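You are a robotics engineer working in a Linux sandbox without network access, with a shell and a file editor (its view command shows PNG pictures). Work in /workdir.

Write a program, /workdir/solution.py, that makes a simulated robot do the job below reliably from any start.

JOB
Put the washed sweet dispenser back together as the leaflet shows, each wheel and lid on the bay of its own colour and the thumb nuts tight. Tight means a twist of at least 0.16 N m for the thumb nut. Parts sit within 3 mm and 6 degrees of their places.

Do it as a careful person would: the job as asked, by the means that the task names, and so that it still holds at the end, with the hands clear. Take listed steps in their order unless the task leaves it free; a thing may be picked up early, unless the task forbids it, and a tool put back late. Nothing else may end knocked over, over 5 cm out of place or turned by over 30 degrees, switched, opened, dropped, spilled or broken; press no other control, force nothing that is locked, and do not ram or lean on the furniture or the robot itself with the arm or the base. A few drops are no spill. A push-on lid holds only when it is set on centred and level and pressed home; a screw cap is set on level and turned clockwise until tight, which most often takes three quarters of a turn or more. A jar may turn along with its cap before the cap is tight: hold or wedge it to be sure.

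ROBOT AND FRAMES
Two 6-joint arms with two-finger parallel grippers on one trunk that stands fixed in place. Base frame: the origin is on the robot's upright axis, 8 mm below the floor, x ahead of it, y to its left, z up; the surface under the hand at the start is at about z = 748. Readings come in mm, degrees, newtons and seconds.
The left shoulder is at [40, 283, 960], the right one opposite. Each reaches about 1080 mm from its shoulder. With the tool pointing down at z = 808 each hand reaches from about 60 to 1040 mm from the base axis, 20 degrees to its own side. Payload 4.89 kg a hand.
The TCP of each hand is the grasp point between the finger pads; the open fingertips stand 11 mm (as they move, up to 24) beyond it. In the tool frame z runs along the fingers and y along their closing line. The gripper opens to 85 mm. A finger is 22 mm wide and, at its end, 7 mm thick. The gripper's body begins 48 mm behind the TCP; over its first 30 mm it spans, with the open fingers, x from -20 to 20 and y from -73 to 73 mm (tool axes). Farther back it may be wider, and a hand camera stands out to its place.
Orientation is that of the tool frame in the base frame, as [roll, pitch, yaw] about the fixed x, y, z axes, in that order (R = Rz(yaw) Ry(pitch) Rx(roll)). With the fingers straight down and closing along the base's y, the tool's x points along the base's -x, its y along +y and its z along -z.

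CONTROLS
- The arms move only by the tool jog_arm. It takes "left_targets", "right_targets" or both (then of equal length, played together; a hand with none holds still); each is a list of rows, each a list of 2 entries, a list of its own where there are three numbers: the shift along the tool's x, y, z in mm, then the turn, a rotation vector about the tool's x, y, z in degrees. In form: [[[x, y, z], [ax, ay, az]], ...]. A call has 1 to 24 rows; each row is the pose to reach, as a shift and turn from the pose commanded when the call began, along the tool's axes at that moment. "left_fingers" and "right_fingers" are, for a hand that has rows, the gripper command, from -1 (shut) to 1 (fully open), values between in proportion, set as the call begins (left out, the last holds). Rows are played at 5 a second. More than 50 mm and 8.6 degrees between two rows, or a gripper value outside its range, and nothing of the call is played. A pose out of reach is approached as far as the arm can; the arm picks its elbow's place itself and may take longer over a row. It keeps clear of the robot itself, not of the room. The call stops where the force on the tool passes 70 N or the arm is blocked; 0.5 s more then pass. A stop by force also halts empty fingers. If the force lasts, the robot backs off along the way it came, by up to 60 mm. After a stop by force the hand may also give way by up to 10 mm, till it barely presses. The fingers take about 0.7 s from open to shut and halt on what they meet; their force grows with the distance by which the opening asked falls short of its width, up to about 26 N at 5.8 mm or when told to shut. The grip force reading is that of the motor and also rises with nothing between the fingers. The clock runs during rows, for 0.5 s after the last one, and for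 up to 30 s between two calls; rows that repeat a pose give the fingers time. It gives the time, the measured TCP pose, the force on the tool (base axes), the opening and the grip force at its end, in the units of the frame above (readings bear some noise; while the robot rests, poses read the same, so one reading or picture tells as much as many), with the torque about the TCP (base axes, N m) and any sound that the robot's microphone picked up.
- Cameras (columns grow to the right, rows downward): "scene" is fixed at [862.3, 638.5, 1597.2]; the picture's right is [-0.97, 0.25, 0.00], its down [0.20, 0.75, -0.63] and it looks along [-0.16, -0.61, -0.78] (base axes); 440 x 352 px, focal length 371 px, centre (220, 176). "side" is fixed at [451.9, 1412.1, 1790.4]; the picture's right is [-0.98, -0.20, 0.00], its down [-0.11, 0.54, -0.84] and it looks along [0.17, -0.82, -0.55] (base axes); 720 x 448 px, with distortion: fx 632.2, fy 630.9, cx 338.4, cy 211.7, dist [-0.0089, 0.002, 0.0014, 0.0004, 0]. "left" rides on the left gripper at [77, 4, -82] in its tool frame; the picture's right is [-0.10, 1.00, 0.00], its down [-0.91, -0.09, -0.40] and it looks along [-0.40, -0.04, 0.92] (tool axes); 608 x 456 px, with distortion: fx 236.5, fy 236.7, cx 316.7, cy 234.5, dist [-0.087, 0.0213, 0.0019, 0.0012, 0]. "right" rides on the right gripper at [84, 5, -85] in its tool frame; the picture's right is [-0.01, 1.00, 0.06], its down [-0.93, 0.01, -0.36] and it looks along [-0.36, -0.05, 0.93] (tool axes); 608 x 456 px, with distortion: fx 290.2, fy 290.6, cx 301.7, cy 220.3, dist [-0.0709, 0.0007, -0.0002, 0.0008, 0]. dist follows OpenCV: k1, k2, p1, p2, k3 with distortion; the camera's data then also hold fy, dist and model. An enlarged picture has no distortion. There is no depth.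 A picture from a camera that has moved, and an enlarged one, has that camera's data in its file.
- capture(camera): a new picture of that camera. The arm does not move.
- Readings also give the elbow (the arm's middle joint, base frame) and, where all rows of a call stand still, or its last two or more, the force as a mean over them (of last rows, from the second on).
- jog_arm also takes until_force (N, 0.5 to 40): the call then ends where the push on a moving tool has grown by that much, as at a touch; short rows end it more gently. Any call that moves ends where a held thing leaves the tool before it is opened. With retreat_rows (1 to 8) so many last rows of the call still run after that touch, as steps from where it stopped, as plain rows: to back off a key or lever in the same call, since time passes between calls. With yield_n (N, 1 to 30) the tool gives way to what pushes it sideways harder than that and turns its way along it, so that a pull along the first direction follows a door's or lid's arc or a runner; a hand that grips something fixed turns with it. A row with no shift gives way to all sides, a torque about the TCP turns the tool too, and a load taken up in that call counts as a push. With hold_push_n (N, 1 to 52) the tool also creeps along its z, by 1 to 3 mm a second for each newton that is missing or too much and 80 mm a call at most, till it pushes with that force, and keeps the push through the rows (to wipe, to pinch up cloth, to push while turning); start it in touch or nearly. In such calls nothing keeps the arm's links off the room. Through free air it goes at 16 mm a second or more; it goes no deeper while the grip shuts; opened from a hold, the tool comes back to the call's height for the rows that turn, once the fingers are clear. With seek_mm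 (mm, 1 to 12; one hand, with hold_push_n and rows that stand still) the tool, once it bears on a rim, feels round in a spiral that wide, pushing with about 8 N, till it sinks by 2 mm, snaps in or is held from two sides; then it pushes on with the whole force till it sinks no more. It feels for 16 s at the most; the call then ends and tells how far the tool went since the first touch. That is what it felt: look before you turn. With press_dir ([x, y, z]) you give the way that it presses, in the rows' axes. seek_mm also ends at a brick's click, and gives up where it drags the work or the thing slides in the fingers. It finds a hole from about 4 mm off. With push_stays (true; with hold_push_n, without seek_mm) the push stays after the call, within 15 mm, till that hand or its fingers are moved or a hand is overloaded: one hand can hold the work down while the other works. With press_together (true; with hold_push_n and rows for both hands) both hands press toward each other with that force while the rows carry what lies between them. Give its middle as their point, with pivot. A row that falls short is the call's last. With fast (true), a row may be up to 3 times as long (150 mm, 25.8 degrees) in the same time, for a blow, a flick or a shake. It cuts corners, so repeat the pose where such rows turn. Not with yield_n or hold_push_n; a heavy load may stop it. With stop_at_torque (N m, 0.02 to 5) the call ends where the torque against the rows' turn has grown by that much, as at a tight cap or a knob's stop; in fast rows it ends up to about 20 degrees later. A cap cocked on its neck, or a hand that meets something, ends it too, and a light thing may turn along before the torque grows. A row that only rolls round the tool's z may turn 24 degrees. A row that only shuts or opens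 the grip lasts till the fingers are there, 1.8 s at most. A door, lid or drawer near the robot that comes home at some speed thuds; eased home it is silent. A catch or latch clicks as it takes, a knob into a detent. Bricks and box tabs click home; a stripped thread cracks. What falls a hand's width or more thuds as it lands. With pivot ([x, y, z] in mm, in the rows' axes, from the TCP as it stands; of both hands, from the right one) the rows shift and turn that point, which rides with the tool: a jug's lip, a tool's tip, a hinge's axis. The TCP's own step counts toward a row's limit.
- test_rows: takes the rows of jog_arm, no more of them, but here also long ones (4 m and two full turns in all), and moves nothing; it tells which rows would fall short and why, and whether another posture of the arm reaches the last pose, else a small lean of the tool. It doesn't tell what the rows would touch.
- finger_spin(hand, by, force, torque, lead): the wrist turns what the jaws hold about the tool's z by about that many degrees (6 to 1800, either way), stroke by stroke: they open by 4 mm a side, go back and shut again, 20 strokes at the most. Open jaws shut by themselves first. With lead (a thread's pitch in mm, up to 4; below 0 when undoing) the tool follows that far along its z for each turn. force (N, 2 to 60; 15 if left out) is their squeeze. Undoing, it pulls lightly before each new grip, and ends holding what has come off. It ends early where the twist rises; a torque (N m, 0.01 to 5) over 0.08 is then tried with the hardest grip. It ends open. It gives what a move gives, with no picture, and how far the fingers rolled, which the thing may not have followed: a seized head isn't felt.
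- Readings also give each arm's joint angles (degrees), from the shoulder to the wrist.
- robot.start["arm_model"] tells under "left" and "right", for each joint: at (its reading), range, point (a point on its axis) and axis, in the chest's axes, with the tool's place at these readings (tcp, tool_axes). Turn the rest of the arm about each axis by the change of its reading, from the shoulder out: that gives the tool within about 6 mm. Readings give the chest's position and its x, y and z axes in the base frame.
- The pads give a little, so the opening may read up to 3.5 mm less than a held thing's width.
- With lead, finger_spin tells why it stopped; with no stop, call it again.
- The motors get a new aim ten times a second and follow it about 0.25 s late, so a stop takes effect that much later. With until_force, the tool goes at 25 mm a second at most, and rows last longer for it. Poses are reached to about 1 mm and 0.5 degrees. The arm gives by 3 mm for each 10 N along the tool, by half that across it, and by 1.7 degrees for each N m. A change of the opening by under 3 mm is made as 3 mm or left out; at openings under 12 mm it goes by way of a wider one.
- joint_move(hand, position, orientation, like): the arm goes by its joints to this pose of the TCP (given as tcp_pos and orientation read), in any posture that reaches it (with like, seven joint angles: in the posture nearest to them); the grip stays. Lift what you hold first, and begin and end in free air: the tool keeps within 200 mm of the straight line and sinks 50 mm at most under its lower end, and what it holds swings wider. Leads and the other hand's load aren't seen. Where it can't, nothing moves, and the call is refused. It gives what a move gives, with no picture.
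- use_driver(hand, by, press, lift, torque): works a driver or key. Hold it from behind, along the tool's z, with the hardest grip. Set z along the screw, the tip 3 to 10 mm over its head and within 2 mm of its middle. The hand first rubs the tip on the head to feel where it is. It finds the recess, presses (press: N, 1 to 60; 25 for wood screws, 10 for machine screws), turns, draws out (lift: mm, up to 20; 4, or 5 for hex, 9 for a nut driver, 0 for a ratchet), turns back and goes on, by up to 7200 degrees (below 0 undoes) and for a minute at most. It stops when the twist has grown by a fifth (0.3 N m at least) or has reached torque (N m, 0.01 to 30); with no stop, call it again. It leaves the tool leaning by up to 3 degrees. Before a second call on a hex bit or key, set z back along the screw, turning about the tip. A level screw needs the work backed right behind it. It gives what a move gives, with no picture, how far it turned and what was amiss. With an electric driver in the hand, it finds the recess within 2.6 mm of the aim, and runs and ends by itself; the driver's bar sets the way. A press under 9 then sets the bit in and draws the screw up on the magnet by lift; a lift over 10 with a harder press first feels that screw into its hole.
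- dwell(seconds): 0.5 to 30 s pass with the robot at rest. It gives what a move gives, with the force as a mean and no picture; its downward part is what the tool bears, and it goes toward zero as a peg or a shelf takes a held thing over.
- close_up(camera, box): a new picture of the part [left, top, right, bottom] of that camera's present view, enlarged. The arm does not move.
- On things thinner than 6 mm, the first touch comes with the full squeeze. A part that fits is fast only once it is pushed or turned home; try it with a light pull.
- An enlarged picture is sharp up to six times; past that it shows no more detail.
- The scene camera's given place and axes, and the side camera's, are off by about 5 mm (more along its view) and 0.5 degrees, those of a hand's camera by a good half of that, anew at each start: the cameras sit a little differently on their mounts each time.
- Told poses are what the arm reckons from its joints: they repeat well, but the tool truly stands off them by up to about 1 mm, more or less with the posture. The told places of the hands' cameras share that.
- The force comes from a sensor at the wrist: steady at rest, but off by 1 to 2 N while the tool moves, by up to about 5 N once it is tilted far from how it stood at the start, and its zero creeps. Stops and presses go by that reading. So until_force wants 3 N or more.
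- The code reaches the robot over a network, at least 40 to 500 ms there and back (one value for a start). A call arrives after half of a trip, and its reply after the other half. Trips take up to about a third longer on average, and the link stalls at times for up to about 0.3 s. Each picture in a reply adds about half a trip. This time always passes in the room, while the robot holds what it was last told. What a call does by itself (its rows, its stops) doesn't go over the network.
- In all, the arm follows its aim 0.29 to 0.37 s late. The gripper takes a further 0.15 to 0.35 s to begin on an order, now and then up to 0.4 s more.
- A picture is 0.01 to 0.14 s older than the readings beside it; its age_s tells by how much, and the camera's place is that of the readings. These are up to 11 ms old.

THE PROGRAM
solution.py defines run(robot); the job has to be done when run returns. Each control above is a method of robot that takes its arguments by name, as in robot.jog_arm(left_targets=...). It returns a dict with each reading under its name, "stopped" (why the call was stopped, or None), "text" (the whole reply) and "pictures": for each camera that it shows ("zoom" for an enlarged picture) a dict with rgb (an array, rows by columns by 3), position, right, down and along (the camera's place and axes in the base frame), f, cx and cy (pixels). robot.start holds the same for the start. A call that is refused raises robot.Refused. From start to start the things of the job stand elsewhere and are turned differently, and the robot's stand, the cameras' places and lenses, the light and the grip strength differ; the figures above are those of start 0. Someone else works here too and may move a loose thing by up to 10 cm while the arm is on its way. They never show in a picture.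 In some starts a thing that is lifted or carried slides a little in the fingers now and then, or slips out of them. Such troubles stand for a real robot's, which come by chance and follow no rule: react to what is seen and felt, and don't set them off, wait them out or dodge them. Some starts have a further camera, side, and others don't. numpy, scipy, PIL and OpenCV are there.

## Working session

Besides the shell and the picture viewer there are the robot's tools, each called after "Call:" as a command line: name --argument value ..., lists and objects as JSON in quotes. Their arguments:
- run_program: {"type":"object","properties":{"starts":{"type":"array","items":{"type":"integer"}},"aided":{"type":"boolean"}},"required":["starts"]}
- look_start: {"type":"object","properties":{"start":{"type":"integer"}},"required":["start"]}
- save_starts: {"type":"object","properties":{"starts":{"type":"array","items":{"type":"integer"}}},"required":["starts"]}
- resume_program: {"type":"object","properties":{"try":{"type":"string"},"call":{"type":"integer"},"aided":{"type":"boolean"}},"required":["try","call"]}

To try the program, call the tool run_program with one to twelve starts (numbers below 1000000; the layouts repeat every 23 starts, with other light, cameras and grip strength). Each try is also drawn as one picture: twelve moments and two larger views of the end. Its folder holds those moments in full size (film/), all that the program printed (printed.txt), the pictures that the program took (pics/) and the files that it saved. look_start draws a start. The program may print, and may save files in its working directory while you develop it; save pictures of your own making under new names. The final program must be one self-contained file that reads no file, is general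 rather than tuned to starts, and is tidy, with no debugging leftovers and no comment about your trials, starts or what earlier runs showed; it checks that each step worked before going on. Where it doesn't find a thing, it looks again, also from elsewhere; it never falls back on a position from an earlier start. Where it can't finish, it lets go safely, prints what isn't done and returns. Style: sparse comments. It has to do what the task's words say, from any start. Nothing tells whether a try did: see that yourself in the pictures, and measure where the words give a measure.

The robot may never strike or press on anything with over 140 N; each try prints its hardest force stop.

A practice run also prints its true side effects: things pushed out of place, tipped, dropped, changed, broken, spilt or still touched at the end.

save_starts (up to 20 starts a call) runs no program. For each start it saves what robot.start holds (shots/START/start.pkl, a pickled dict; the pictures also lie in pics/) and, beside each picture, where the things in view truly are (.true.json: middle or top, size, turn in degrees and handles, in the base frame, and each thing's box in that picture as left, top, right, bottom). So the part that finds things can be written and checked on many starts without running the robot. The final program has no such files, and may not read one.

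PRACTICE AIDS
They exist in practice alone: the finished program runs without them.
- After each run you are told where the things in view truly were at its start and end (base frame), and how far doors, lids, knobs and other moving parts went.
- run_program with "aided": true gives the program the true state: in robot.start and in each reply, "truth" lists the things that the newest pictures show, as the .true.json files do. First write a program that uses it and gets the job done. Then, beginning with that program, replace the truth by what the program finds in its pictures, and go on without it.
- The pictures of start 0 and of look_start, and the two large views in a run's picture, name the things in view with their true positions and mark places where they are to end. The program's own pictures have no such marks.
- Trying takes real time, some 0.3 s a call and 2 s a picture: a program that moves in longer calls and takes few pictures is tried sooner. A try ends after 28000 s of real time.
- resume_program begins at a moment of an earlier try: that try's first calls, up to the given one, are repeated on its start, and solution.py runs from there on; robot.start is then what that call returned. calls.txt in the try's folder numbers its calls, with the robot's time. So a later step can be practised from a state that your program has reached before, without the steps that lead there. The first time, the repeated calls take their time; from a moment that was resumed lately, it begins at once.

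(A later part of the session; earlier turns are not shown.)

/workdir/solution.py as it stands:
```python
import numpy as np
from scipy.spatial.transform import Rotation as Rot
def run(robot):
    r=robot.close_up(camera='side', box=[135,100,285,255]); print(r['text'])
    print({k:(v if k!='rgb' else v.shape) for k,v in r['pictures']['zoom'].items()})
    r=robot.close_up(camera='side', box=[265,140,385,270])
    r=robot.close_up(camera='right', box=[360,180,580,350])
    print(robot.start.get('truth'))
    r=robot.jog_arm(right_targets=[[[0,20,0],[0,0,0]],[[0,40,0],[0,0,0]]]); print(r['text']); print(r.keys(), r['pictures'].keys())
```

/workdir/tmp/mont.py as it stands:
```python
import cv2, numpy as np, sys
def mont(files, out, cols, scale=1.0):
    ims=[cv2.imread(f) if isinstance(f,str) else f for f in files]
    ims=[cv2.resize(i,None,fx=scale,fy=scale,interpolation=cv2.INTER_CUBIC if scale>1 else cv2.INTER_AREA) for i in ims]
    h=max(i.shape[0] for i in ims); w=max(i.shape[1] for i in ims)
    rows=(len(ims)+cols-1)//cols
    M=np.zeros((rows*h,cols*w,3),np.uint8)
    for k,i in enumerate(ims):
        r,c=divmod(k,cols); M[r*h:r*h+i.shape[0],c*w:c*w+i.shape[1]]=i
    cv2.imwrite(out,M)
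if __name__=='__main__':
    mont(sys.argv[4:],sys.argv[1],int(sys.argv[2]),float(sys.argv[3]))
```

View /workdir/runs/002_start0/pics/001_zoom.png

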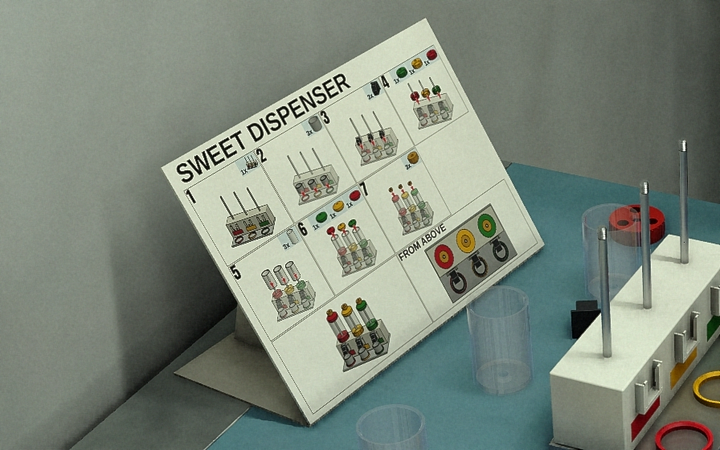

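View /workdir/runs/002_start0/pics/002_zoom.png

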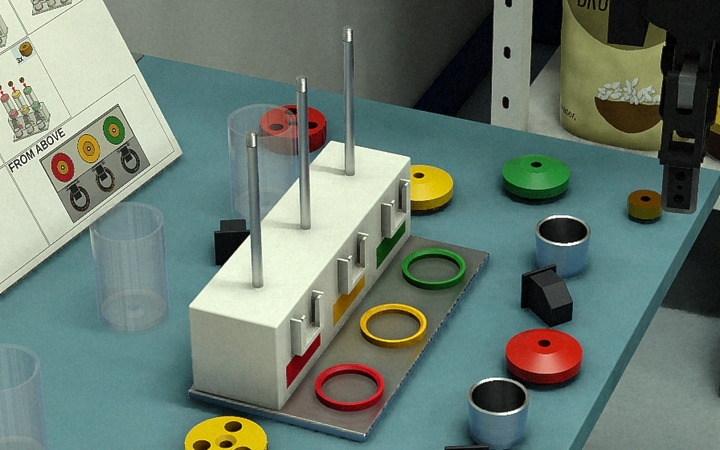

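View /workdir/runs/002_start0/pics/003_zoom.png

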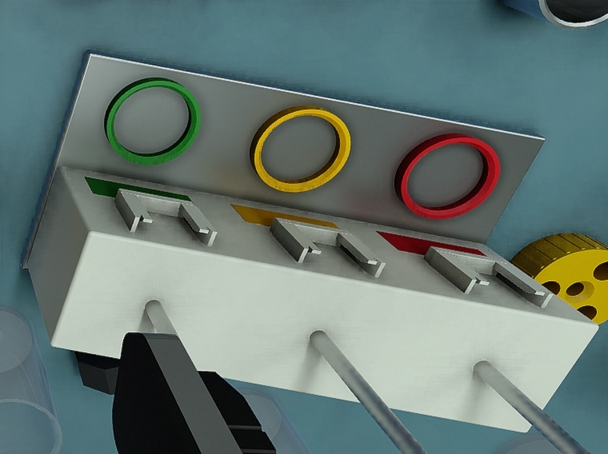

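View /workdir/runs/002_start0/film.png

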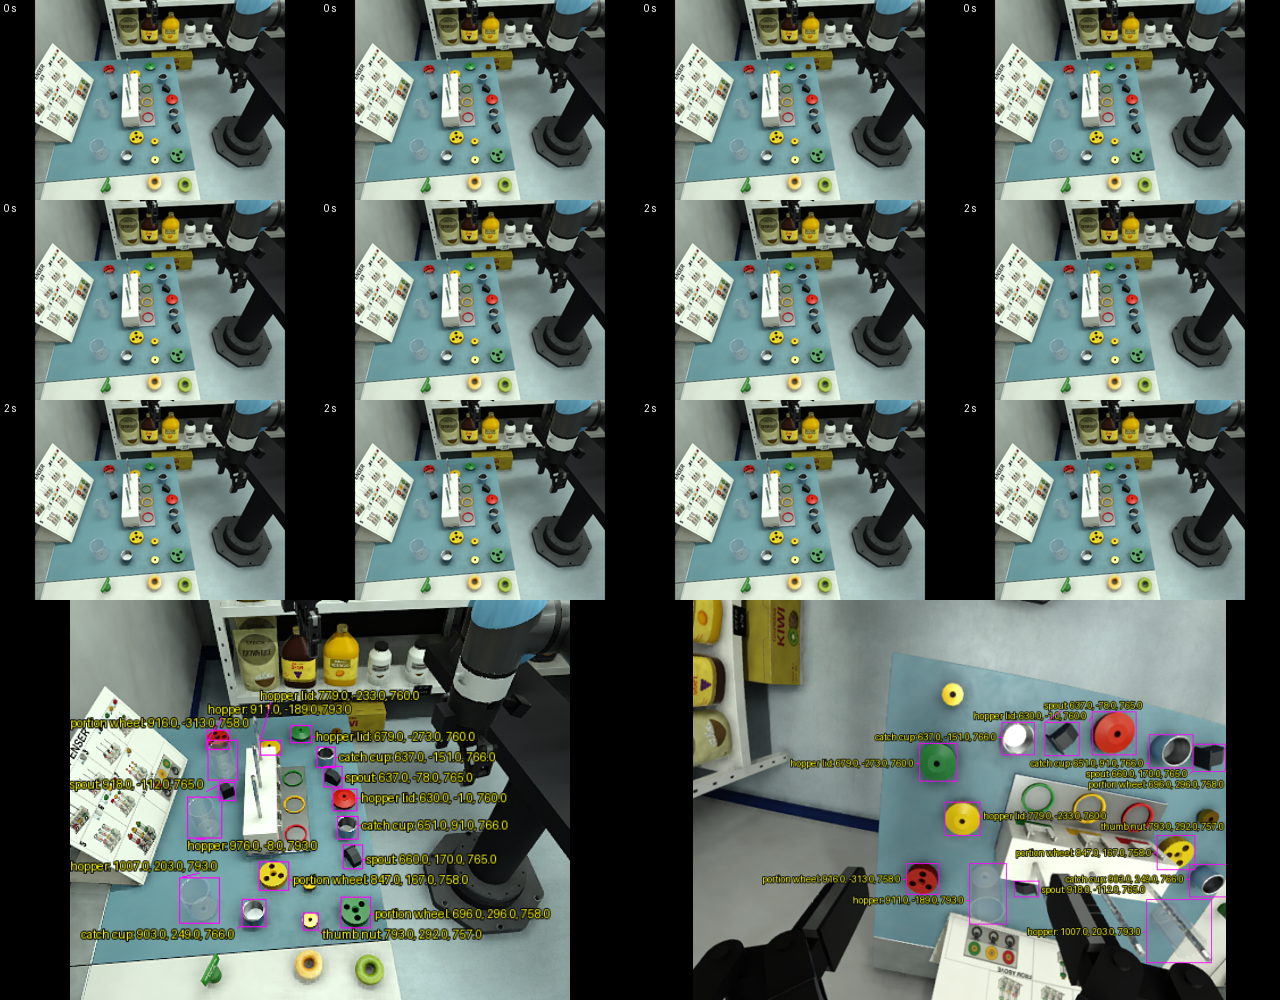

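```bash
cd /workdir; cat > tmp/stats.py <<'E'
import json,pickle,glob,numpy as np
from collections import Counter
for s in range(20):
    T={}
    for c in ['scene','right','left','side']:
        for t in json.load(open(f'shots/{s}/pics/000_{c}.true.json'))['things']:
            T[(t['name'],tuple(t['centre']))]=t
    st=pickle.load(open(f'shots/{s}/start.pkl','rb'))
    P=np.array([t['centre'] for t in T.values()])
    sz={}
    for t in T.values(): sz.setdefault(t['name'],set()).add((tuple(int(x) for x in t['size']),t['tilt']))
    print(s,len(T),'z0',min(t['foot_top_z'][0] for t in T.values()),'x',P[:,0].min(),P[:,0].max(),'y',P[:,1].min(),P[:,1].max(),'L',st['left_tcp_pos'],st['left_orientation'],'R',st['right_tcp_pos'],st['right_orientation'])
    print('    ',{k:list(v) for k,v in sorted(sz.items())})
    d=np.linalg.norm(P[:,None,:2]-P[None,:,:2],axis=2)+np.eye(len(P))*1e3
    print('     mind',np.sort(d.min(1))[:6].round(), [ (c,round(st['pictures'][c]['f']),st['pictures'][c]['rgb'].shape[:2]) for c in st['pictures']])
E
python3 tmp/stats.py
```

```text
0 16 z0 748.0 x 630.0 1007.0 y -313.0 296.0 L [516.5, 217.6, 1087.6] [180.0, 0.0, -180.0] R [660.5, -264.0, 1078.3] [180.0, 0.0, 179.9]
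     {'catch cup': [((48, 47, 36), 0)], 'hopper': [((61, 61, 90), 0)], 'hopper lid': [((62, 62, 24), 0)], 'portion wheel': [((62, 62, 19), 0)], 'spout': [((33, 38, 34), 0)], 'thumb nut': [((32, 32, 17), 0)]}
     mind [73. 73. 77. 77. 77. 80.] [('scene', 371, (352, 440)), ('right', 290, (456, 608)), ('left', 236, (456, 608)), ('side', 632, (448, 720))]
1 16 z0 744.0 x 415.0 1003.0 y -382.0 -36.0 L [560.4, -6.3, 1032.5] [-180.0, 0.0, -179.9] R [502.6, -402.9, 1072.8] [-180.0, 0.1, 180.0]
     {'catch cup': [((46, 45, 35), 0)], 'hopper': [((58, 58, 87), 0)], 'hopper lid': [((59, 59, 23), 0)], 'portion wheel': [((59, 59, 18), 0)], 'spout': [((32, 36, 33), 0)], 'thumb nut': [((31, 31, 16), 0)]}
     mind [60. 60. 70. 71. 71. 83.] [('scene', 484, (352, 440)), ('right', 291, (456, 608)), ('left', 245, (456, 608)), ('side', 476, (448, 720))]
2 16 z0 741.0 x 352.0 972.0 y -248.0 106.0 L [552.1, 95.2, 1078.3] [179.9, 0.0, -180.0] R [509.8, -375.2, 1035.5] [180.0, 0.0, 180.0]
     {'catch cup': [((48, 47, 37), 0)], 'hopper': [((61, 61, 91), 0)], 'hopper lid': [((62, 62, 25), 0)], 'portion wheel': [((62, 62, 19), 0)], 'spout': [((33, 38, 34), 0)], 'thumb nut': [((32, 32, 17), 0)]}
     mind [55. 55. 74. 83. 85. 85.] [('scene', 398, (352, 440)), ('right', 195, (456, 608)), ('left', 222, (456, 608)), ('side', 596, (448, 720))]
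3 16 z0 734.0 x 445.0 956.0 y -733.0 -115.0 L [560.5, -7.7, 1077.4] [-180.0, 0.0, 180.0] R [548.3, -592.1, 1069.3] [-180.0, 0.0, 179.9]
     {'catch cup': [((46, 45, 35), 0)], 'hopper': [((58, 58, 87), 0)], 'hopper lid': [((59, 59, 24), 0)], 'portion wheel': [((59, 59, 18), 0)], 'spout': [((32, 36, 33), 0)], 'thumb nut': [((31, 31, 16), 0)]}
     mind [55. 55. 74. 74. 76. 76.] [('scene', 484, (352, 440)), ('right', 241, (456, 608)), ('left', 237, (456, 608)), ('side', 620, (448, 720))]
4 16 z0 747.0 x 532.0 1041.0 y -312.0 316.0 L [598.6, 247.8, 1111.0] [-180.0, 0.0, -180.0] R [584.5, -331.4, 1075.5] [-180.0, 0.0, -180.0]
     {'catch cup': [((44, 43, 34), 0)], 'hopper': [((56, 56, 84), 0)], 'hopper lid': [((57, 57, 23), 0)], 'portion wheel': [((57, 57, 18), 0)], 'spout': [((31, 35, 32), 0)], 'thumb nut': [((30, 30, 16), 0)]}
     mind [56. 56. 59. 80. 86. 86.] [('scene', 380, (352, 440)), ('right', 238, (456, 608)), ('left', 237, (456, 608)), ('side', 429, (448, 720))]
5 16 z0 734.0 x 432.0 1077.0 y -302.0 144.0 L [586.9, 155.2, 1105.1] [180.0, 0.0, 179.9] R [608.5, -353.4, 1097.7] [-180.0, 0.1, 180.0]
     {'catch cup': [((44, 43, 33), 0)], 'hopper': [((56, 56, 83), 0)], 'hopper lid': [((57, 57, 22), 0)], 'portion wheel': [((57, 57, 18), 0)], 'spout': [((30, 35, 31), 0)], 'thumb nut': [((29, 29, 16), 0)]}
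     mind [64. 64. 64. 69. 69. 72.] [('scene', 392, (352, 440)), ('right', 250, (456, 608)), ('left', 218, (456, 608)), ('side', 620, (448, 720))]
6 16 z0 736.0 x 553.0 991.0 y -498.0 145.0 L [473.5, -23.7, 1116.2] [-180.0, 0.0, 180.0] R [491.5, -481.0, 1072.6] [-180.0, 0.0, 180.0]
     {'catch cup': [((45, 44, 35), 0)], 'hopper': [((58, 58, 86), 0)], 'hopper lid': [((59, 59, 23), 0)], 'portion wheel': [((59, 59, 18), 0)], 'spout': [((31, 36, 32), 0)], 'thumb nut': [((30, 30, 16), 0)]}
     mind [54. 54. 73. 73. 89. 89.] [('scene', 398, (352, 440)), ('right', 225, (456, 608)), ('left', 250, (456, 608)), ('side', 608, (448, 720))]
7 16 z0 733.0 x 424.0 889.0 y -806.0 -108.0 L [474.6, -5.0, 1102.3] [-180.0, 0.0, -179.8] R [452.3, -557.0, 1080.4] [-180.0, 0.0, -180.0]
     {'catch cup': [((48, 47, 37), 0)], 'hopper': [((61, 61, 91), 0)], 'hopper lid': [((62, 62, 25), 0)], 'portion wheel': [((62, 62, 19), 0)], 'spout': [((33, 38, 34), 0)], 'thumb nut': [((32, 32, 17), 0)]}
     mind [64. 64. 76. 76. 80. 94.] [('scene', 356, (352, 440)), ('right', 218, (456, 608)), ('left', 234, (456, 608)), ('side', 608, (448, 720))]
8 16 z0 737.0 x 579.0 982.0 y -361.0 232.0 L [555.0, 81.2, 1107.3] [-180.0, 0.0, 180.0] R [594.8, -359.1, 1029.9] [180.0, 0.1, -180.0]
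     {'catch cup': [((43, 42, 33), 0)], 'hopper': [((55, 55, 82), 0)], 'hopper lid': [((56, 56, 22), 0)], 'portion wheel': [((56, 56, 17), 0)], 'spout': [((30, 34, 31), 0)], 'thumb nut': [((29, 29, 15), 0)]}
     mind [72. 72. 75. 75. 79. 79.] [('scene', 394, (352, 440)), ('right', 243, (456, 608)), ('left', 223, (456, 608)), ('side', 608, (448, 720))]
9 16 z0 742.0 x 614.0 979.0 y -190.0 497.0 L [651.0, 426.0, 1121.0] [180.0, 0.0, 180.0] R [522.1, -204.1, 1098.0] [-180.0, 0.0, -180.0]
     {'catch cup': [((47, 46, 36), 0)], 'hopper': [((59, 59, 88), 0)], 'hopper lid': [((60, 60, 24), 0)], 'portion wheel': [((60, 60, 19), 0)], 'spout': [((32, 37, 33), 0)], 'thumb nut': [((31, 31, 17), 0)]}
     mind [67. 67. 69. 71. 71. 84.] [('scene', 447, (352, 440)), ('right', 219, (456, 608)), ('left', 244, (456, 608)), ('side', 614, (448, 720))]
10 16 z0 741.0 x 352.0 982.0 y -320.0 224.0 L [630.7, 208.3, 1035.3] [-180.0, 0.1, 180.0] R [485.6, -279.6, 1090.6] [179.9, -0.1, -179.9]
     {'catch cup': [((44, 43, 34), 0)], 'hopper': [((56, 56, 84), 0)], 'hopper lid': [((57, 57, 23), 0)], 'portion wheel': [((57, 57, 18), 0)], 'spout': [((30, 35, 31), 0)], 'thumb nut': [((29, 29, 16), 0)]}
     mind [51. 51. 74. 74. 87. 87.] [('scene', 484, (352, 440)), ('right', 278, (456, 608)), ('left', 247, (456, 608)), ('side', 418, (448, 720))]
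11 16 z0 735.0 x 574.0 1061.0 y -151.0 452.0 L [720.9, 337.6, 1005.6] [-180.0, 0.0, -180.0] R [627.8, -219.5, 1011.4] [180.0, 0.0, 180.0]
     {'catch cup': [((42, 41, 32), 0)], 'hopper': [((54, 54, 80), 0)], 'hopper lid': [((55, 55, 22), 0)], 'portion wheel': [((55, 55, 17), 0)], 'spout': [((29, 33, 30), 0)], 'thumb nut': [((28, 28, 15), 0)]}
     mind [52. 52. 64. 64. 82. 82.] [('scene', 404, (352, 440)), ('right', 237, (456, 608)), ('left', 223, (456, 608)), ('side', 608, (448, 720))]
12 16 z0 732.0 x 417.0 960.0 y -158.0 436.0 L [649.5, 466.8, 1094.8] [-180.0, -0.1, 179.9] R [542.0, -143.1, 1070.5] [-180.0, 0.0, -180.0]
     {'catch cup': [((47, 46, 36), 0)], 'hopper': [((60, 60, 89), 0)], 'hopper lid': [((61, 61, 24), 0)], 'portion wheel': [((61, 61, 19), 0)], 'spout': [((32, 37, 33), 0)], 'thumb nut': [((31, 31, 17), 0)]}
     mind [57. 57. 73. 73. 75. 85.] [('scene', 435, (352, 440)), ('right', 251, (456, 608)), ('left', 263, (456, 608)), ('side', 508, (448, 720))]
13 16 z0 742.0 x 439.0 1076.0 y -320.0 102.0 L [474.7, -0.3, 1102.8] [-179.9, 0.0, -180.0] R [522.0, -398.4, 1118.9] [179.9, 0.0, 179.9]
     {'catch cup': [((45, 44, 34), 0)], 'hopper': [((57, 57, 84), 0)], 'hopper lid': [((58, 58, 23), 0)], 'portion wheel': [((58, 58, 18), 0)], 'spout': [((31, 35, 32), 0)], 'thumb nut': [((30, 30, 16), 0)]}
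     mind [60. 60. 67. 67. 79. 88.] [('scene', 360, (352, 440)), ('right', 216, (456, 608)), ('left', 217, (456, 608)), ('side', 602, (448, 720))]
14 16 z0 746.0 x 591.0 951.0 y -303.0 303.0 L [548.8, 115.6, 1127.0] [-180.0, 0.0, 180.0] R [497.5, -257.9, 1072.3] [-180.0, 0.0, 180.0]
     {'catch cup': [((48, 47, 37), 0)], 'hopper': [((61, 61, 92), 0)], 'hopper lid': [((63, 63, 25), 0)], 'portion wheel': [((63, 63, 19), 0)], 'spout': [((33, 38, 34), 0)], 'thumb nut': [((32, 32, 17), 0)]}
     mind [58. 58. 76. 76. 83. 83.] [('scene', 414, (352, 440)), ('right', 209, (456, 608)), ('left', 258, (456, 608)), ('side', 531, (448, 720))]
15 16 z0 736.0 x 394.0 1037.0 y -97.0 390.0 L [646.8, 329.8, 1033.7] [180.0, 0.0, 179.9] R [526.3, -191.8, 1076.2] [179.9, -0.1, 180.0]
     {'catch cup': [((44, 43, 33), 0)], 'hopper': [((56, 56, 83), 0)], 'hopper lid': [((57, 57, 22), 0)], 'portion wheel': [((57, 57, 18), 0)], 'spout': [((30, 35, 31), 0)], 'thumb nut': [((29, 29, 16), 0)]}
     mind [69. 69. 72. 72. 75. 75.] [('scene', 408, (352, 440)), ('right', 237, (456, 608)), ('left', 240, (456, 608)), ('side', 614, (448, 720))]
16 16 z0 748.0 x 396.0 952.0 y -492.0 -73.0 L [559.1, -38.4, 1045.3] [180.0, 0.0, 180.0] R [450.4, -607.3, 1125.2] [180.0, 0.0, -180.0]
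     {'catch cup': [((46, 45, 35), 0)], 'hopper': [((58, 58, 86), 0)], 'hopper lid': [((59, 59, 23), 0)], 'portion wheel': [((59, 59, 18), 0)], 'spout': [((32, 36, 33), 0)], 'thumb nut': [((31, 31, 16), 0)]}
     mind [53. 53. 67. 67. 67. 79.] [('scene', 484, (352, 440)), ('right', 290, (456, 608)), ('left', 246, (456, 608)), ('side', 608, (448, 720))]
17 16 z0 746.0 x 257.0 1016.0 y -339.0 327.0 L [507.5, 238.1, 1095.2] [180.0, 0.0, -180.0] R [638.4, -232.4, 1045.3] [180.0, 0.0, 180.0]
     {'catch cup': [((46, 45, 35), 0)], 'hopper': [((58, 58, 86), 0)], 'hopper lid': [((59, 59, 23), 0)], 'portion wheel': [((59, 59, 18), 0)], 'spout': [((32, 36, 33), 0)], 'thumb nut': [((30, 30, 16), 0)]}
     mind [62. 62. 77. 77. 84. 84.] [('scene', 396, (352, 440)), ('right', 209, (456, 608)), ('left', 250, (456, 608)), ('side', 620, (448, 720))]
18 16 z0 750.0 x 615.0 998.0 y -228.0 349.0 L [530.7, 323.4, 1022.2] [-179.9, 0.0, -180.0] R [533.9, -170.1, 1091.3] [-180.0, 0.0, -180.0]
     {'catch cup': [((42, 41, 32), 0)], 'hopper': [((54, 54, 80), 0)], 'hopper lid': [((55, 55, 22), 0)], 'portion wheel': [((55, 55, 17), 0)], 'spout': [((29, 33, 30), 0)], 'thumb nut': [((28, 28, 15), 0)]}
     mind [51. 51. 55. 66. 66. 73.] [('scene', 420, (352, 440)), ('right', 238, (456, 608)), ('left', 207, (456, 608)), ('side', 608, (448, 720))]
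19 16 z0 734.0 x 372.0 1000.0 y -265.0 91.0 L [610.9, 222.5, 1063.2] [179.9, 0.0, -180.0] R [640.6, -369.5, 1079.3] [-180.0, 0.0, -180.0]
     {'catch cup': [((43, 42, 33), 0)], 'hopper': [((55, 55, 82), 0)], 'hopper lid': [((56, 56, 22), 0)], 'portion wheel': [((56, 56, 17), 0)], 'spout': [((30, 34, 31), 0)], 'thumb nut': [((29, 29, 15), 0)]}
     mind [61. 61. 79. 79. 83. 83.] [('scene', 484, (352, 440)), ('right', 265, (456, 608)), ('left', 242, (456, 608)), ('side', 522, (448, 720))]
```

```bash
cd /workdir; cat > tmp/ortho.py <<'E'
import json,pickle,numpy as np,cv2,sys
sys.path.insert(0,'tmp')
from mont import mont
def proj(p,P):
    d=P-p['position']; z=d@p['along']; x=d@p['right']/z; y=d@p['down']/z
    bad=z<1
    if 'dist' in p:
        k1,k2,p1,p2,k3=p['dist']; r2=x*x+y*y; g=1+k1*r2+k2*r2*r2+k3*r2**3
        bad|=r2>3.5
        x,y=x*g+2*p1*x*y+p2*(r2+2*x*x), y*g+p1*(r2+2*y*y)+2*p2*x*y
    u=p['f']*x+p['cx']; v=p.get('fy',p['f'])*y+p['cy']
    u[bad]=-10
    return u,v
ims=[]
for s in range(20):
    st=pickle.load(open(f'shots/{s}/start.pkl','rb'))
    T=json.load(open(f'shots/{s}/pics/000_side.true.json'))['things']
    z=T[0]['foot_top_z'][0]
    X,Y=np.meshgrid(np.arange(1350,150,-4.),np.arange(750,-950,-4.),indexing='ij')
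    P=np.stack([X,Y,X*0+z],-1)
    p=st['pictures']['side']
    u,v=proj(p,P)
    im=cv2.remap(p['rgb'][...,::-1],u.astype('f4'),v.astype('f4'),cv2.INTER_LINEAR)
    for t in T:
        c=t['centre']; cv2.circle(im,(int((750-c[1])/4),int((1350-c[0])/4)),int(t['size'][0]/8),(255,0,255),1)
    for h in ['left','right']:
        c=st[h+'_tcp_pos']; cv2.drawMarker(im,(int((750-c[1])/4),int((1350-c[0])/4)),(0,0,255))
    for y in (420,-420): cv2.circle(im,(int((750-y)/4),int((1350-60)/4)),int(900/4),(0,255,255),1)
    cv2.putText(im,str(s),(5,25),0,0.9,(0,0,255),2)
    ims.append(im)
mont(ims,'tmp/a.png',4)
E
python3 tmp/ortho.py
```

```text
(no output)
```

View /workdir/tmp/a.png

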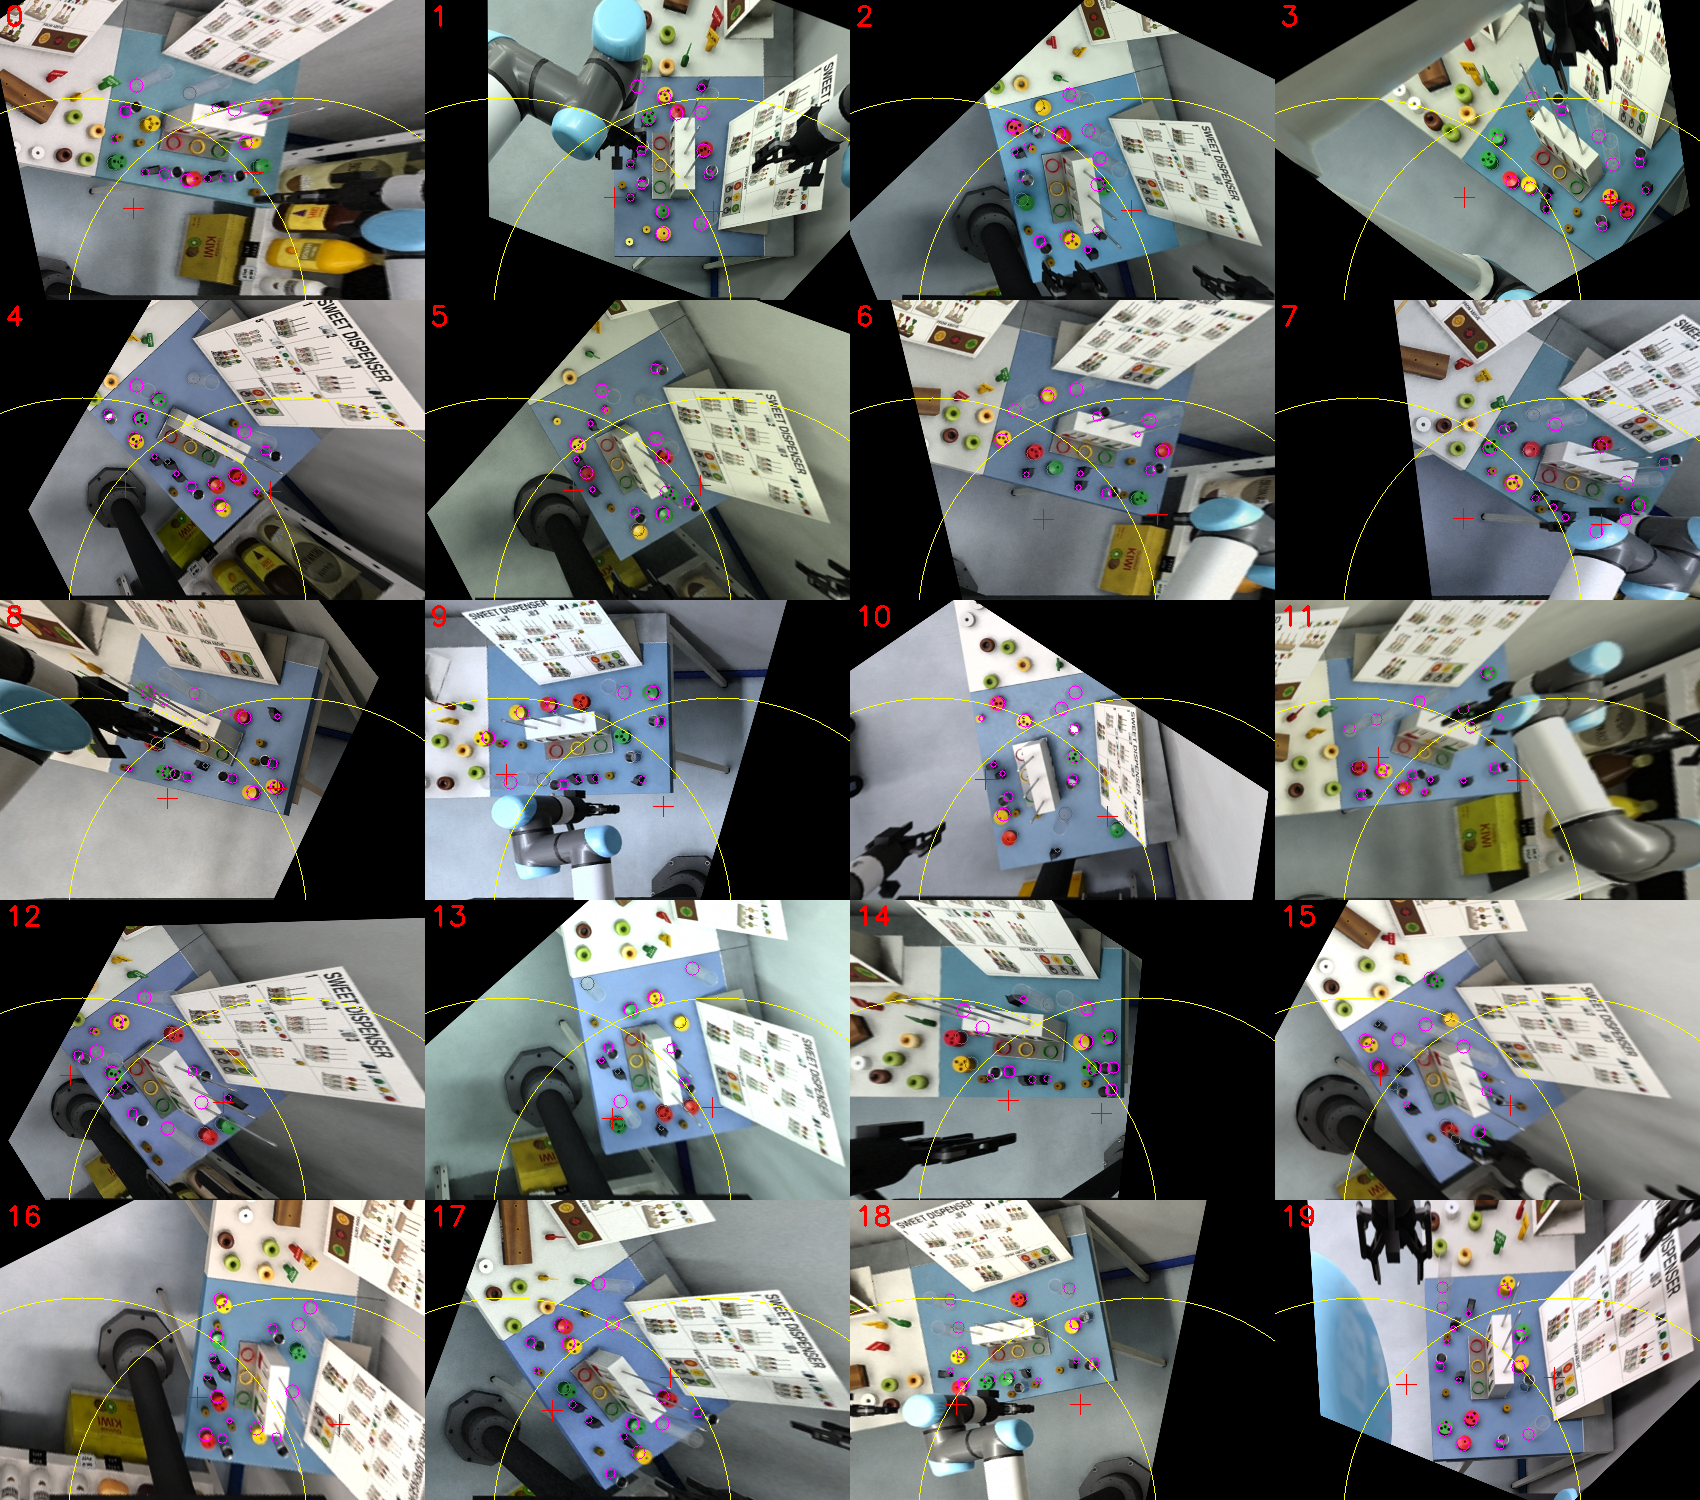

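```bash
cd /workdir; cat > tmp/lib0.py <<'E'
import numpy as np, cv2, pickle
from scipy.spatial.transform import Rotation as Rot
Z=np.array([0,0,1.])
def unit(v):
    v=np.asarray(v,float); return v/np.linalg.norm(v)
def toolR(az,tilt):
    # az: heading of the tool's x (camera side); tilt>0: fingers lean toward the camera side (camera on top)
    a,t=np.radians(az),np.radians(tilt)
    h=np.array([np.cos(a),np.sin(a),0])
    z=h*np.sin(t)-Z*np.cos(t); x=h*np.cos(t)+Z*np.sin(t)
    return np.stack([x,np.cross(z,x),z],1)
def ik(hand,p,R):
    sg=1 if hand=='right' else -1
    S=np.array([60,-420*sg,960.])
    W=p-242*R[:,2]-S
    r=np.hypot(W[0],W[1]); a=np.arctan2(W[1],W[0])-sg*np.arcsin(134/r)
    u=np.array([np.cos(a),np.sin(a),0]); n=sg*np.cross(Z,u)
    q5=np.arccos(R[:,2]@n)
    d=unit(sg*np.cross(R[:,2],n))
    W1=W-100*d; x,z=W1@u,W1[2]
    c=(x*x+z*z-425**2-392**2)/(2*425*392)
    if c>1: return None
    q3=np.arccos(c); q2=np.arctan2(x,z)-np.arctan2(392*np.sin(q3),425+392*c)
    phi=np.arctan2(-d[2],d@u)
    q6=sg*np.arctan2(np.cross(-d,R[:,0])@R[:,2],-d@R[:,0])
    return np.degrees([sg*a,q2,0,q3,q2+q3-phi-np.pi/2,q5,q6])
class Arm:
    def __init__(s,robot,hand):
        s.robot=robot; s.hand=hand; s.read(robot.start)
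    def read(s,r):
        s.r=r; s.p=np.array(r[s.hand+'_tcp_pos']); s.R=Rot.from_euler('xyz',r[s.hand+'_orientation'],degrees=True).as_matrix()
        s.q=np.array(r[s.hand+'_joint angles']); s.F=np.array(r[s.hand+'_contact_force']); s.w=r[s.hand+'_width']; s.T=np.array(r[s.hand+'_wrist_torque'])
    def rows(s,poses,fingers=None,**kw):
        rows=[[(s.R.T@(p-s.p)).tolist(),Rot.from_matrix(s.R.T@R).as_rotvec(degrees=True).tolist()] for p,R in poses]
        kw[s.hand+'_targets']=rows
        if fingers is not None: kw[s.hand+'_fingers']=fingers
        r=s.robot.jog_arm(**kw); s.read(r)
        if r['stopped']: print('stopped',r['stopped'])
        return r
    def go(s,p,R=None,step=40,fingers=None,**kw):
        p=np.array(p,float); R=s.R if R is None else R
        while True:
            rv=Rot.from_matrix(s.R.T@R).as_rotvec()
            n=int(max(1,np.ceil(np.linalg.norm(p-s.p)/step),np.ceil(np.degrees(np.linalg.norm(rv))/8)))
            m=min(n,20)
            r=s.rows([(s.p+(p-s.p)*k/n,s.R@Rot.from_rotvec(rv*k/n).as_matrix()) for k in range(1,m+1)],fingers,**kw)
            if m==n or r['stopped']: return r
    def grip(s,w):
        return s.rows([(s.p,s.R)]*4,fingers=float(np.clip(w/42.5-1,-1,1)))
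    def jm(s,p,R):
        q=ik(s.hand,np.array(p,float),R)
        r=s.robot.joint_move(hand=s.hand,position=list(map(float,p)),orientation=Rot.from_matrix(R).as_euler('xyz',degrees=True).tolist(),like=q.tolist()); s.read(r); return r
def proj(p,P):
    d=np.asarray(P,float)-p['position']; z=d@p['along']; x=d@p['right']/z; y=d@p['down']/z
    if 'dist' in p:
        k1,k2,p1,p2,k3=p['dist']; r2=x*x+y*y; g=1+k1*r2+k2*r2*r2+k3*r2**3
        x,y=x*g+2*p1*x*y+p2*(r2+2*x*x), y*g+p1*(r2+2*y*y)+2*p2*x*y
    return np.stack([p['f']*x+p['cx'],p.get('fy',p['f'])*y+p['cy']],-1)
def ray(p,uv):
    K=np.array([[p['f'],0,p['cx']],[0,p.get('fy',p['f']),p['cy']],[0,0,1]])
    x,y=cv2.undistortPoints(np.array(uv,float).reshape(1,1,2),K,np.array(p.get('dist',[0]*5),float)).ravel()
    return unit(np.array(p['along'])+x*np.array(p['right'])+y*np.array(p['down']))
def hit(p,uv,z):
    d=ray(p,uv); o=np.array(p['position']); return o+d*(z-o[2])/d[2]
def tri(obs):
    A=np.zeros((3,3));b=np.zeros(3)
    for p,uv in obs:
        d=ray(p,uv); M=np.eye(3)-np.outer(d,d); A+=M; b+=M@np.array(p['position'])
    return np.linalg.solve(A,b)
def loadpic(f):
    import json
    p=json.load(open(f[:-4]+'.json'))
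    for k in ('position','right','down','along'): p[k]=np.array(p[k])
    p['rgb']=cv2.imread(f)[...,::-1].copy(); return p
E
cat > tmp/t.py <<'E'
import sys; sys.path.insert(0,'tmp')
from lib0 import *
for s in (0,1,3,7):
    st=pickle.load(open(f'shots/{s}/start.pkl','rb'))
    for h in ('left','right'):
        R=Rot.from_euler('xyz',st[h+'_orientation'],degrees=True).as_matrix()
        print(ik(h,np.array(st[h+'_tcp_pos']),R).round(1),st[h+'_joint angles'])
        p=st['pictures'][h]; print('   cam',(R.T@(p['position']-st[h+'_tcp_pos'])).round(1),(R.T@p['along']).round(2), p['dist'])
a=loadpic('runs/002_start0/pics/002_zoom.png'); b=loadpic('runs/002_start0/pics/003_zoom.png')
for u,v in [((349,385),(448,177)),((393,323),(301,150)),((433,266),(152,121)),((258,285),(482,370)),((305,227),(319,339)),((349,173),(153,306))]:
    print(tri([(a,u),(b,v)]).round(1))
s=loadpic('shots/0/pics/000_scene.png'); d=loadpic('shots/0/pics/000_side.png')
print(tri([(s,(30,75)),(a,(426-0,18))]) if 0 else '')
z1=loadpic('runs/002_start0/pics/001_zoom.png')
print('leaflet', hit(z1,(310,427),748), hit(z1,(545,243),748), tri([(s,(31,75)),(z1,(426,18))]))
E
python3 tmp/t.py
```

```text
[ 8.3 -0.9  0.  99.1  8.1 90.   8.3] [8.3, -1.0, 0.0, 99.1, 98.1, 90.0, 8.3]
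   cam [ 77.8   4.9 -81.8] [-0.4  -0.04  0.92] [-0.087   0.0213  0.0019  0.0012  0.    ]
[ 2.1 15.9  0.  81.1  7.1 90.   2.2] [2.1, 16.0, 0.0, 81.1, 97.1, 90.0, 2.2]
   cam [ 83.2   4.5 -84.7] [-0.36 -0.05  0.93] [-0.0709  0.0007 -0.0002  0.0008  0.    ]
[28.7 22.1  0.  79.6 11.7 90.  28.8] [28.7, 22.1, 0.0, 79.5, 101.6, 90.0, 28.7]
   cam [ 77.9   6.  -84.1] [-0.36 -0.    0.93] [-0.0218 -0.0056 -0.0016  0.0006  0.    ]
[-15.4  -8.8   0.  108.4   9.7  90.  -15.4] [-15.4, -8.8, 0.0, 108.4, 99.7, 90.0, -15.5]
   cam [ 76.   -1.5 -81.5] [-0.46 -0.01  0.89] [-0.0265 -0.0164 -0.0004 -0.0012  0.    ]
[28.8 21.3  0.  74.1  5.4 90.  28.8] [28.8, 21.3, 0.0, 74.0, 95.3, 90.0, 28.7]
   cam [ 82.2   6.5 -84.8] [-0.36 -0.02  0.93] [-0.0667  0.0182  0.0003 -0.0002  0.    ]
[-34.4   2.    0.   98.8  10.8  90.  -34.3] [-34.4, 2.0, 0.0, 98.8, 100.9, 90.0, -34.3]
   cam [ 77.4   1.7 -79.5] [-0.45 -0.02  0.89] [-0.0458  0.0142  0.001  -0.      0.    ]
[32.7 11.9  0.  82.7  4.6 90.  32.9] [32.7, 11.9, 0.0, 82.8, 94.7, 90.0, 32.8]
   cam [ 81.9   2.  -86.7] [-0.42  0.    0.91] [-0.0239 -0.0023  0.0008 -0.0007  0.    ]
[-38.1 -12.9   0.  110.5   7.6  90.  -38.1] [-38.0, -12.9, 0.0, 110.5, 97.6, 90.0, -38.1]
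   cam [ 78.3  -3.5 -79.8] [-0.5  -0.02  0.86] [-0.0679  0.0142 -0.0004 -0.0005  0.    ]
[775.   73.1 761.7]
[758.6 -16.3 762. ]
[ 742.2 -106.2  761.3]
[851.3  59.4 838.2]
[835.2 -29.4 837.7]
[ 818.7 -119.5  836.7]

leaflet [1136.48893654  108.80374224  748.        ] [1015.13244975 -270.51892736  748.        ] [1134.97425301 -282.93584473 1003.18736543]
```

```bash
cd /workdir; sed -i 's/q2+q3-phi-np.pi\/2/q2+q3-phi/' tmp/lib0.py
cat > tmp/ex.py <<'E'
def zoom(robot,arm,P,half,cam=None):
    cam=cam or arm.hand
    pic=robot.capture(camera=cam)['pictures'][cam]
    u,v=proj(pic,P); s=pic['f']*half/np.linalg.norm(np.array(P)-pic['position'])
    H,W=pic['rgb'].shape[:2]
    box=[int(max(0,u-s*4/3)),int(max(0,v-s)),int(min(W,u+s*4/3)),int(min(H,v+s))]
    print('box',box)
    return robot.close_up(camera=cam,box=box)
def run(robot):
    A=Arm(robot,'right'); B=Arm(robot,'left')
    # look at the leaflet
    R=toolR(162,-62)
    A.go([860,-200,1100],toolR(170,-40)); print(A.q,A.p)
    A.go([900,-150,1110],toolR(163,-42)); print(A.q,A.p)
    pic=robot.capture(camera='right')['pictures']['right']
    a=np.array([1136.,109,748]); b=np.array([1015.,-270,748]); up=np.array([1135.,-283,1003])-b
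    for s,t in [(0.14,0.75),(0.38,0.75),(0.62,0.75),(0.86,0.75),(0.14,0.47),(0.38,0.47),(0.62,0.47),(0.25,0.17),(0.75,0.17)]:
        P=a+(b-a)*s+up*t
        u,v=proj(pic,P); w=pic['f']*55/np.linalg.norm(P-pic['position'])
        if t<0.2: w*=1.3
        try: robot.close_up(camera='right',box=[int(u-w*4/3),int(v-w),int(u+w*4/3),int(v+w)])
        except robot.Refused as e: print(e)
    A.go([700,-150,1050],toolR(180,0))
    # parts
    for P,h in [([637,-78,765],30),([637,-151,765],35),([679,-273,760],40),([916,-313,760],40)]:
        P=np.array(P,float)
        A.go([A.p[0],A.p[1],980]); A.go([P[0]+20,P[1],980],toolR(180,0)); A.go([P[0]+20,P[1],880],toolR(180,0))
        zoom(robot,A,P,h)
    A.go([A.p[0],A.p[1],1000]); 
    A.go([880,-189,1000]); zoom(robot,A,np.array([911,-189,793.]),60)
    A.go([700,-150,1000]);
    A.go([700,-110,900],toolR(170,-25)); zoom(robot,A,np.array([775,-110,810.]),45)
    A.go([600,-150,1000],toolR(180,0))
    A.go([700,-130,1000],toolR(170,-45)); zoom(robot,A,np.array([819,-120,950.]),25)
E
cat tmp/lib0.py tmp/ex.py > solution.py
```

```text
(no output)
```

Call:
run_program --starts '[0]'

```text
start 0: the program ran to its end; ended at 35 s after 45 calls; force stops 0; side effects: none; picture: runs/003_start0/film.png
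truly, at the start (base frame, mm): catch cup middle [637.0, -151.0, 766.0], turned 17.0 degrees; spout middle [918.0, -112.0, 765.0], turned 17.0 degrees; portion wheel middle [916.0, -313.0, 758.0], turned 168.0 degrees; hopper middle [976.0, -8.0, 793.0], turned -56.0 degrees; hopper lid middle [630.0, -1.0, 760.0], turned -58.0 degrees; catch cup middle [903.0, 249.0, 766.0], turned 23.0 degrees; spout middle [660.0, 170.0, 765.0], turned -165.0 degrees; portion wheel middle [847.0, 167.0, 758.0], turned -92.0 degrees; hopper middle [911.0, -189.0, 793.0], turned 139.0 degrees; hopper lid middle [779.0, -233.0, 760.0], turned -115.0 degrees; catch cup middle [651.0, 91.0, 766.0], turned 9.0 degrees; spout middle [637.0, -78.0, 765.0], turned -139.0 degrees; portion wheel middle [696.0, 296.0, 758.0], turned -34.0 degrees; hopper middle [1007.0, 203.0, 793.0], turned 78.0 degrees; hopper lid middle [679.0, -273.0, 760.0], turned 142.0 degrees; thumb nut middle [793.0, 292.0, 757.0], turned -29.0 degrees
truly, at the end (base frame, mm): catch cup middle [637.0, -151.0, 766.0], turned 17.0 degrees; spout middle [918.0, -112.0, 765.0], turned 17.0 degrees; portion wheel middle [916.0, -313.0, 758.0], turned 168.0 degrees; hopper middle [976.0, -8.0, 793.0], turned -56.0 degrees; hopper lid middle [630.0, -1.0, 760.0], turned -58.0 degrees; catch cup middle [903.0, 249.0, 766.0], turned 23.0 degrees; spout middle [660.0, 170.0, 765.0], turned -165.0 degrees; portion wheel middle [847.0, 167.0, 758.0], turned -92.0 degrees; hopper middle [911.0, -189.0, 793.0], turned 139.0 degrees; hopper lid middle [779.0, -233.0, 760.0], turned -115.0 degrees; catch cup middle [651.0, 91.0, 766.0], turned 9.0 degrees; spout middle [637.0, -78.0, 765.0], turned -139.0 degrees; portion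 wheel middle [696.0, 296.0, 758.0], turned -34.0 degrees; hopper middle [1007.0, 203.0, 793.0], turned 78.0 degrees; hopper lid middle [679.0, -273.0, 760.0], turned 142.0 degrees; thumb nut middle [793.0, 292.0, 757.0], turned -29.0 degrees
[  9.7  31.3   0.   73.4 143.1 102.4  15.4] [ 859.6 -199.7 1100.3]
[ 14.6  40.5   0.   57.4 135.  110.5  24.7] [ 899.9 -150.1 1109.6]
box [256, 162, 367, 245]
box [249, 153, 378, 250]
box [239, 148, 383, 256]
box [240, 146, 384, 255]
box [239, 167, 387, 278]
box [251, 207, 404, 322]
box [309, 251, 389, 311]
```

```bash
cd /workdir/runs/003_start0/pics; ls *.png | tr '\n' ' '; Z=($(ls *zoom.png)); python3 ../../../tmp/mont.py ../../../tmp/a.png 3 1 ${Z[@]:0:9};  python3 ../../../tmp/mont.py ../../../tmp/b.png 3 1 ${Z[@]:9:9}; python3 -c "
import cv2
a=cv2.imread('../../../tmp/a.png'); cv2.imwrite('../../../tmp/a.png',a[::-1,::-1])"
```

```text
000_left.png 000_right.png 000_scene.png 000_side.png 003_right.png 004_zoom.png 005_zoom.png 006_zoom.png 007_zoom.png 008_zoom.png 009_zoom.png 010_zoom.png 011_zoom.png 012_zoom.png 018_right.png 019_zoom.png 024_right.png 025_zoom.png 030_right.png 031_zoom.png 036_right.png 037_zoom.png 040_right.png 041_zoom.png 045_right.png 046_zoom.png 050_right.png 051_zoom.png 
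```

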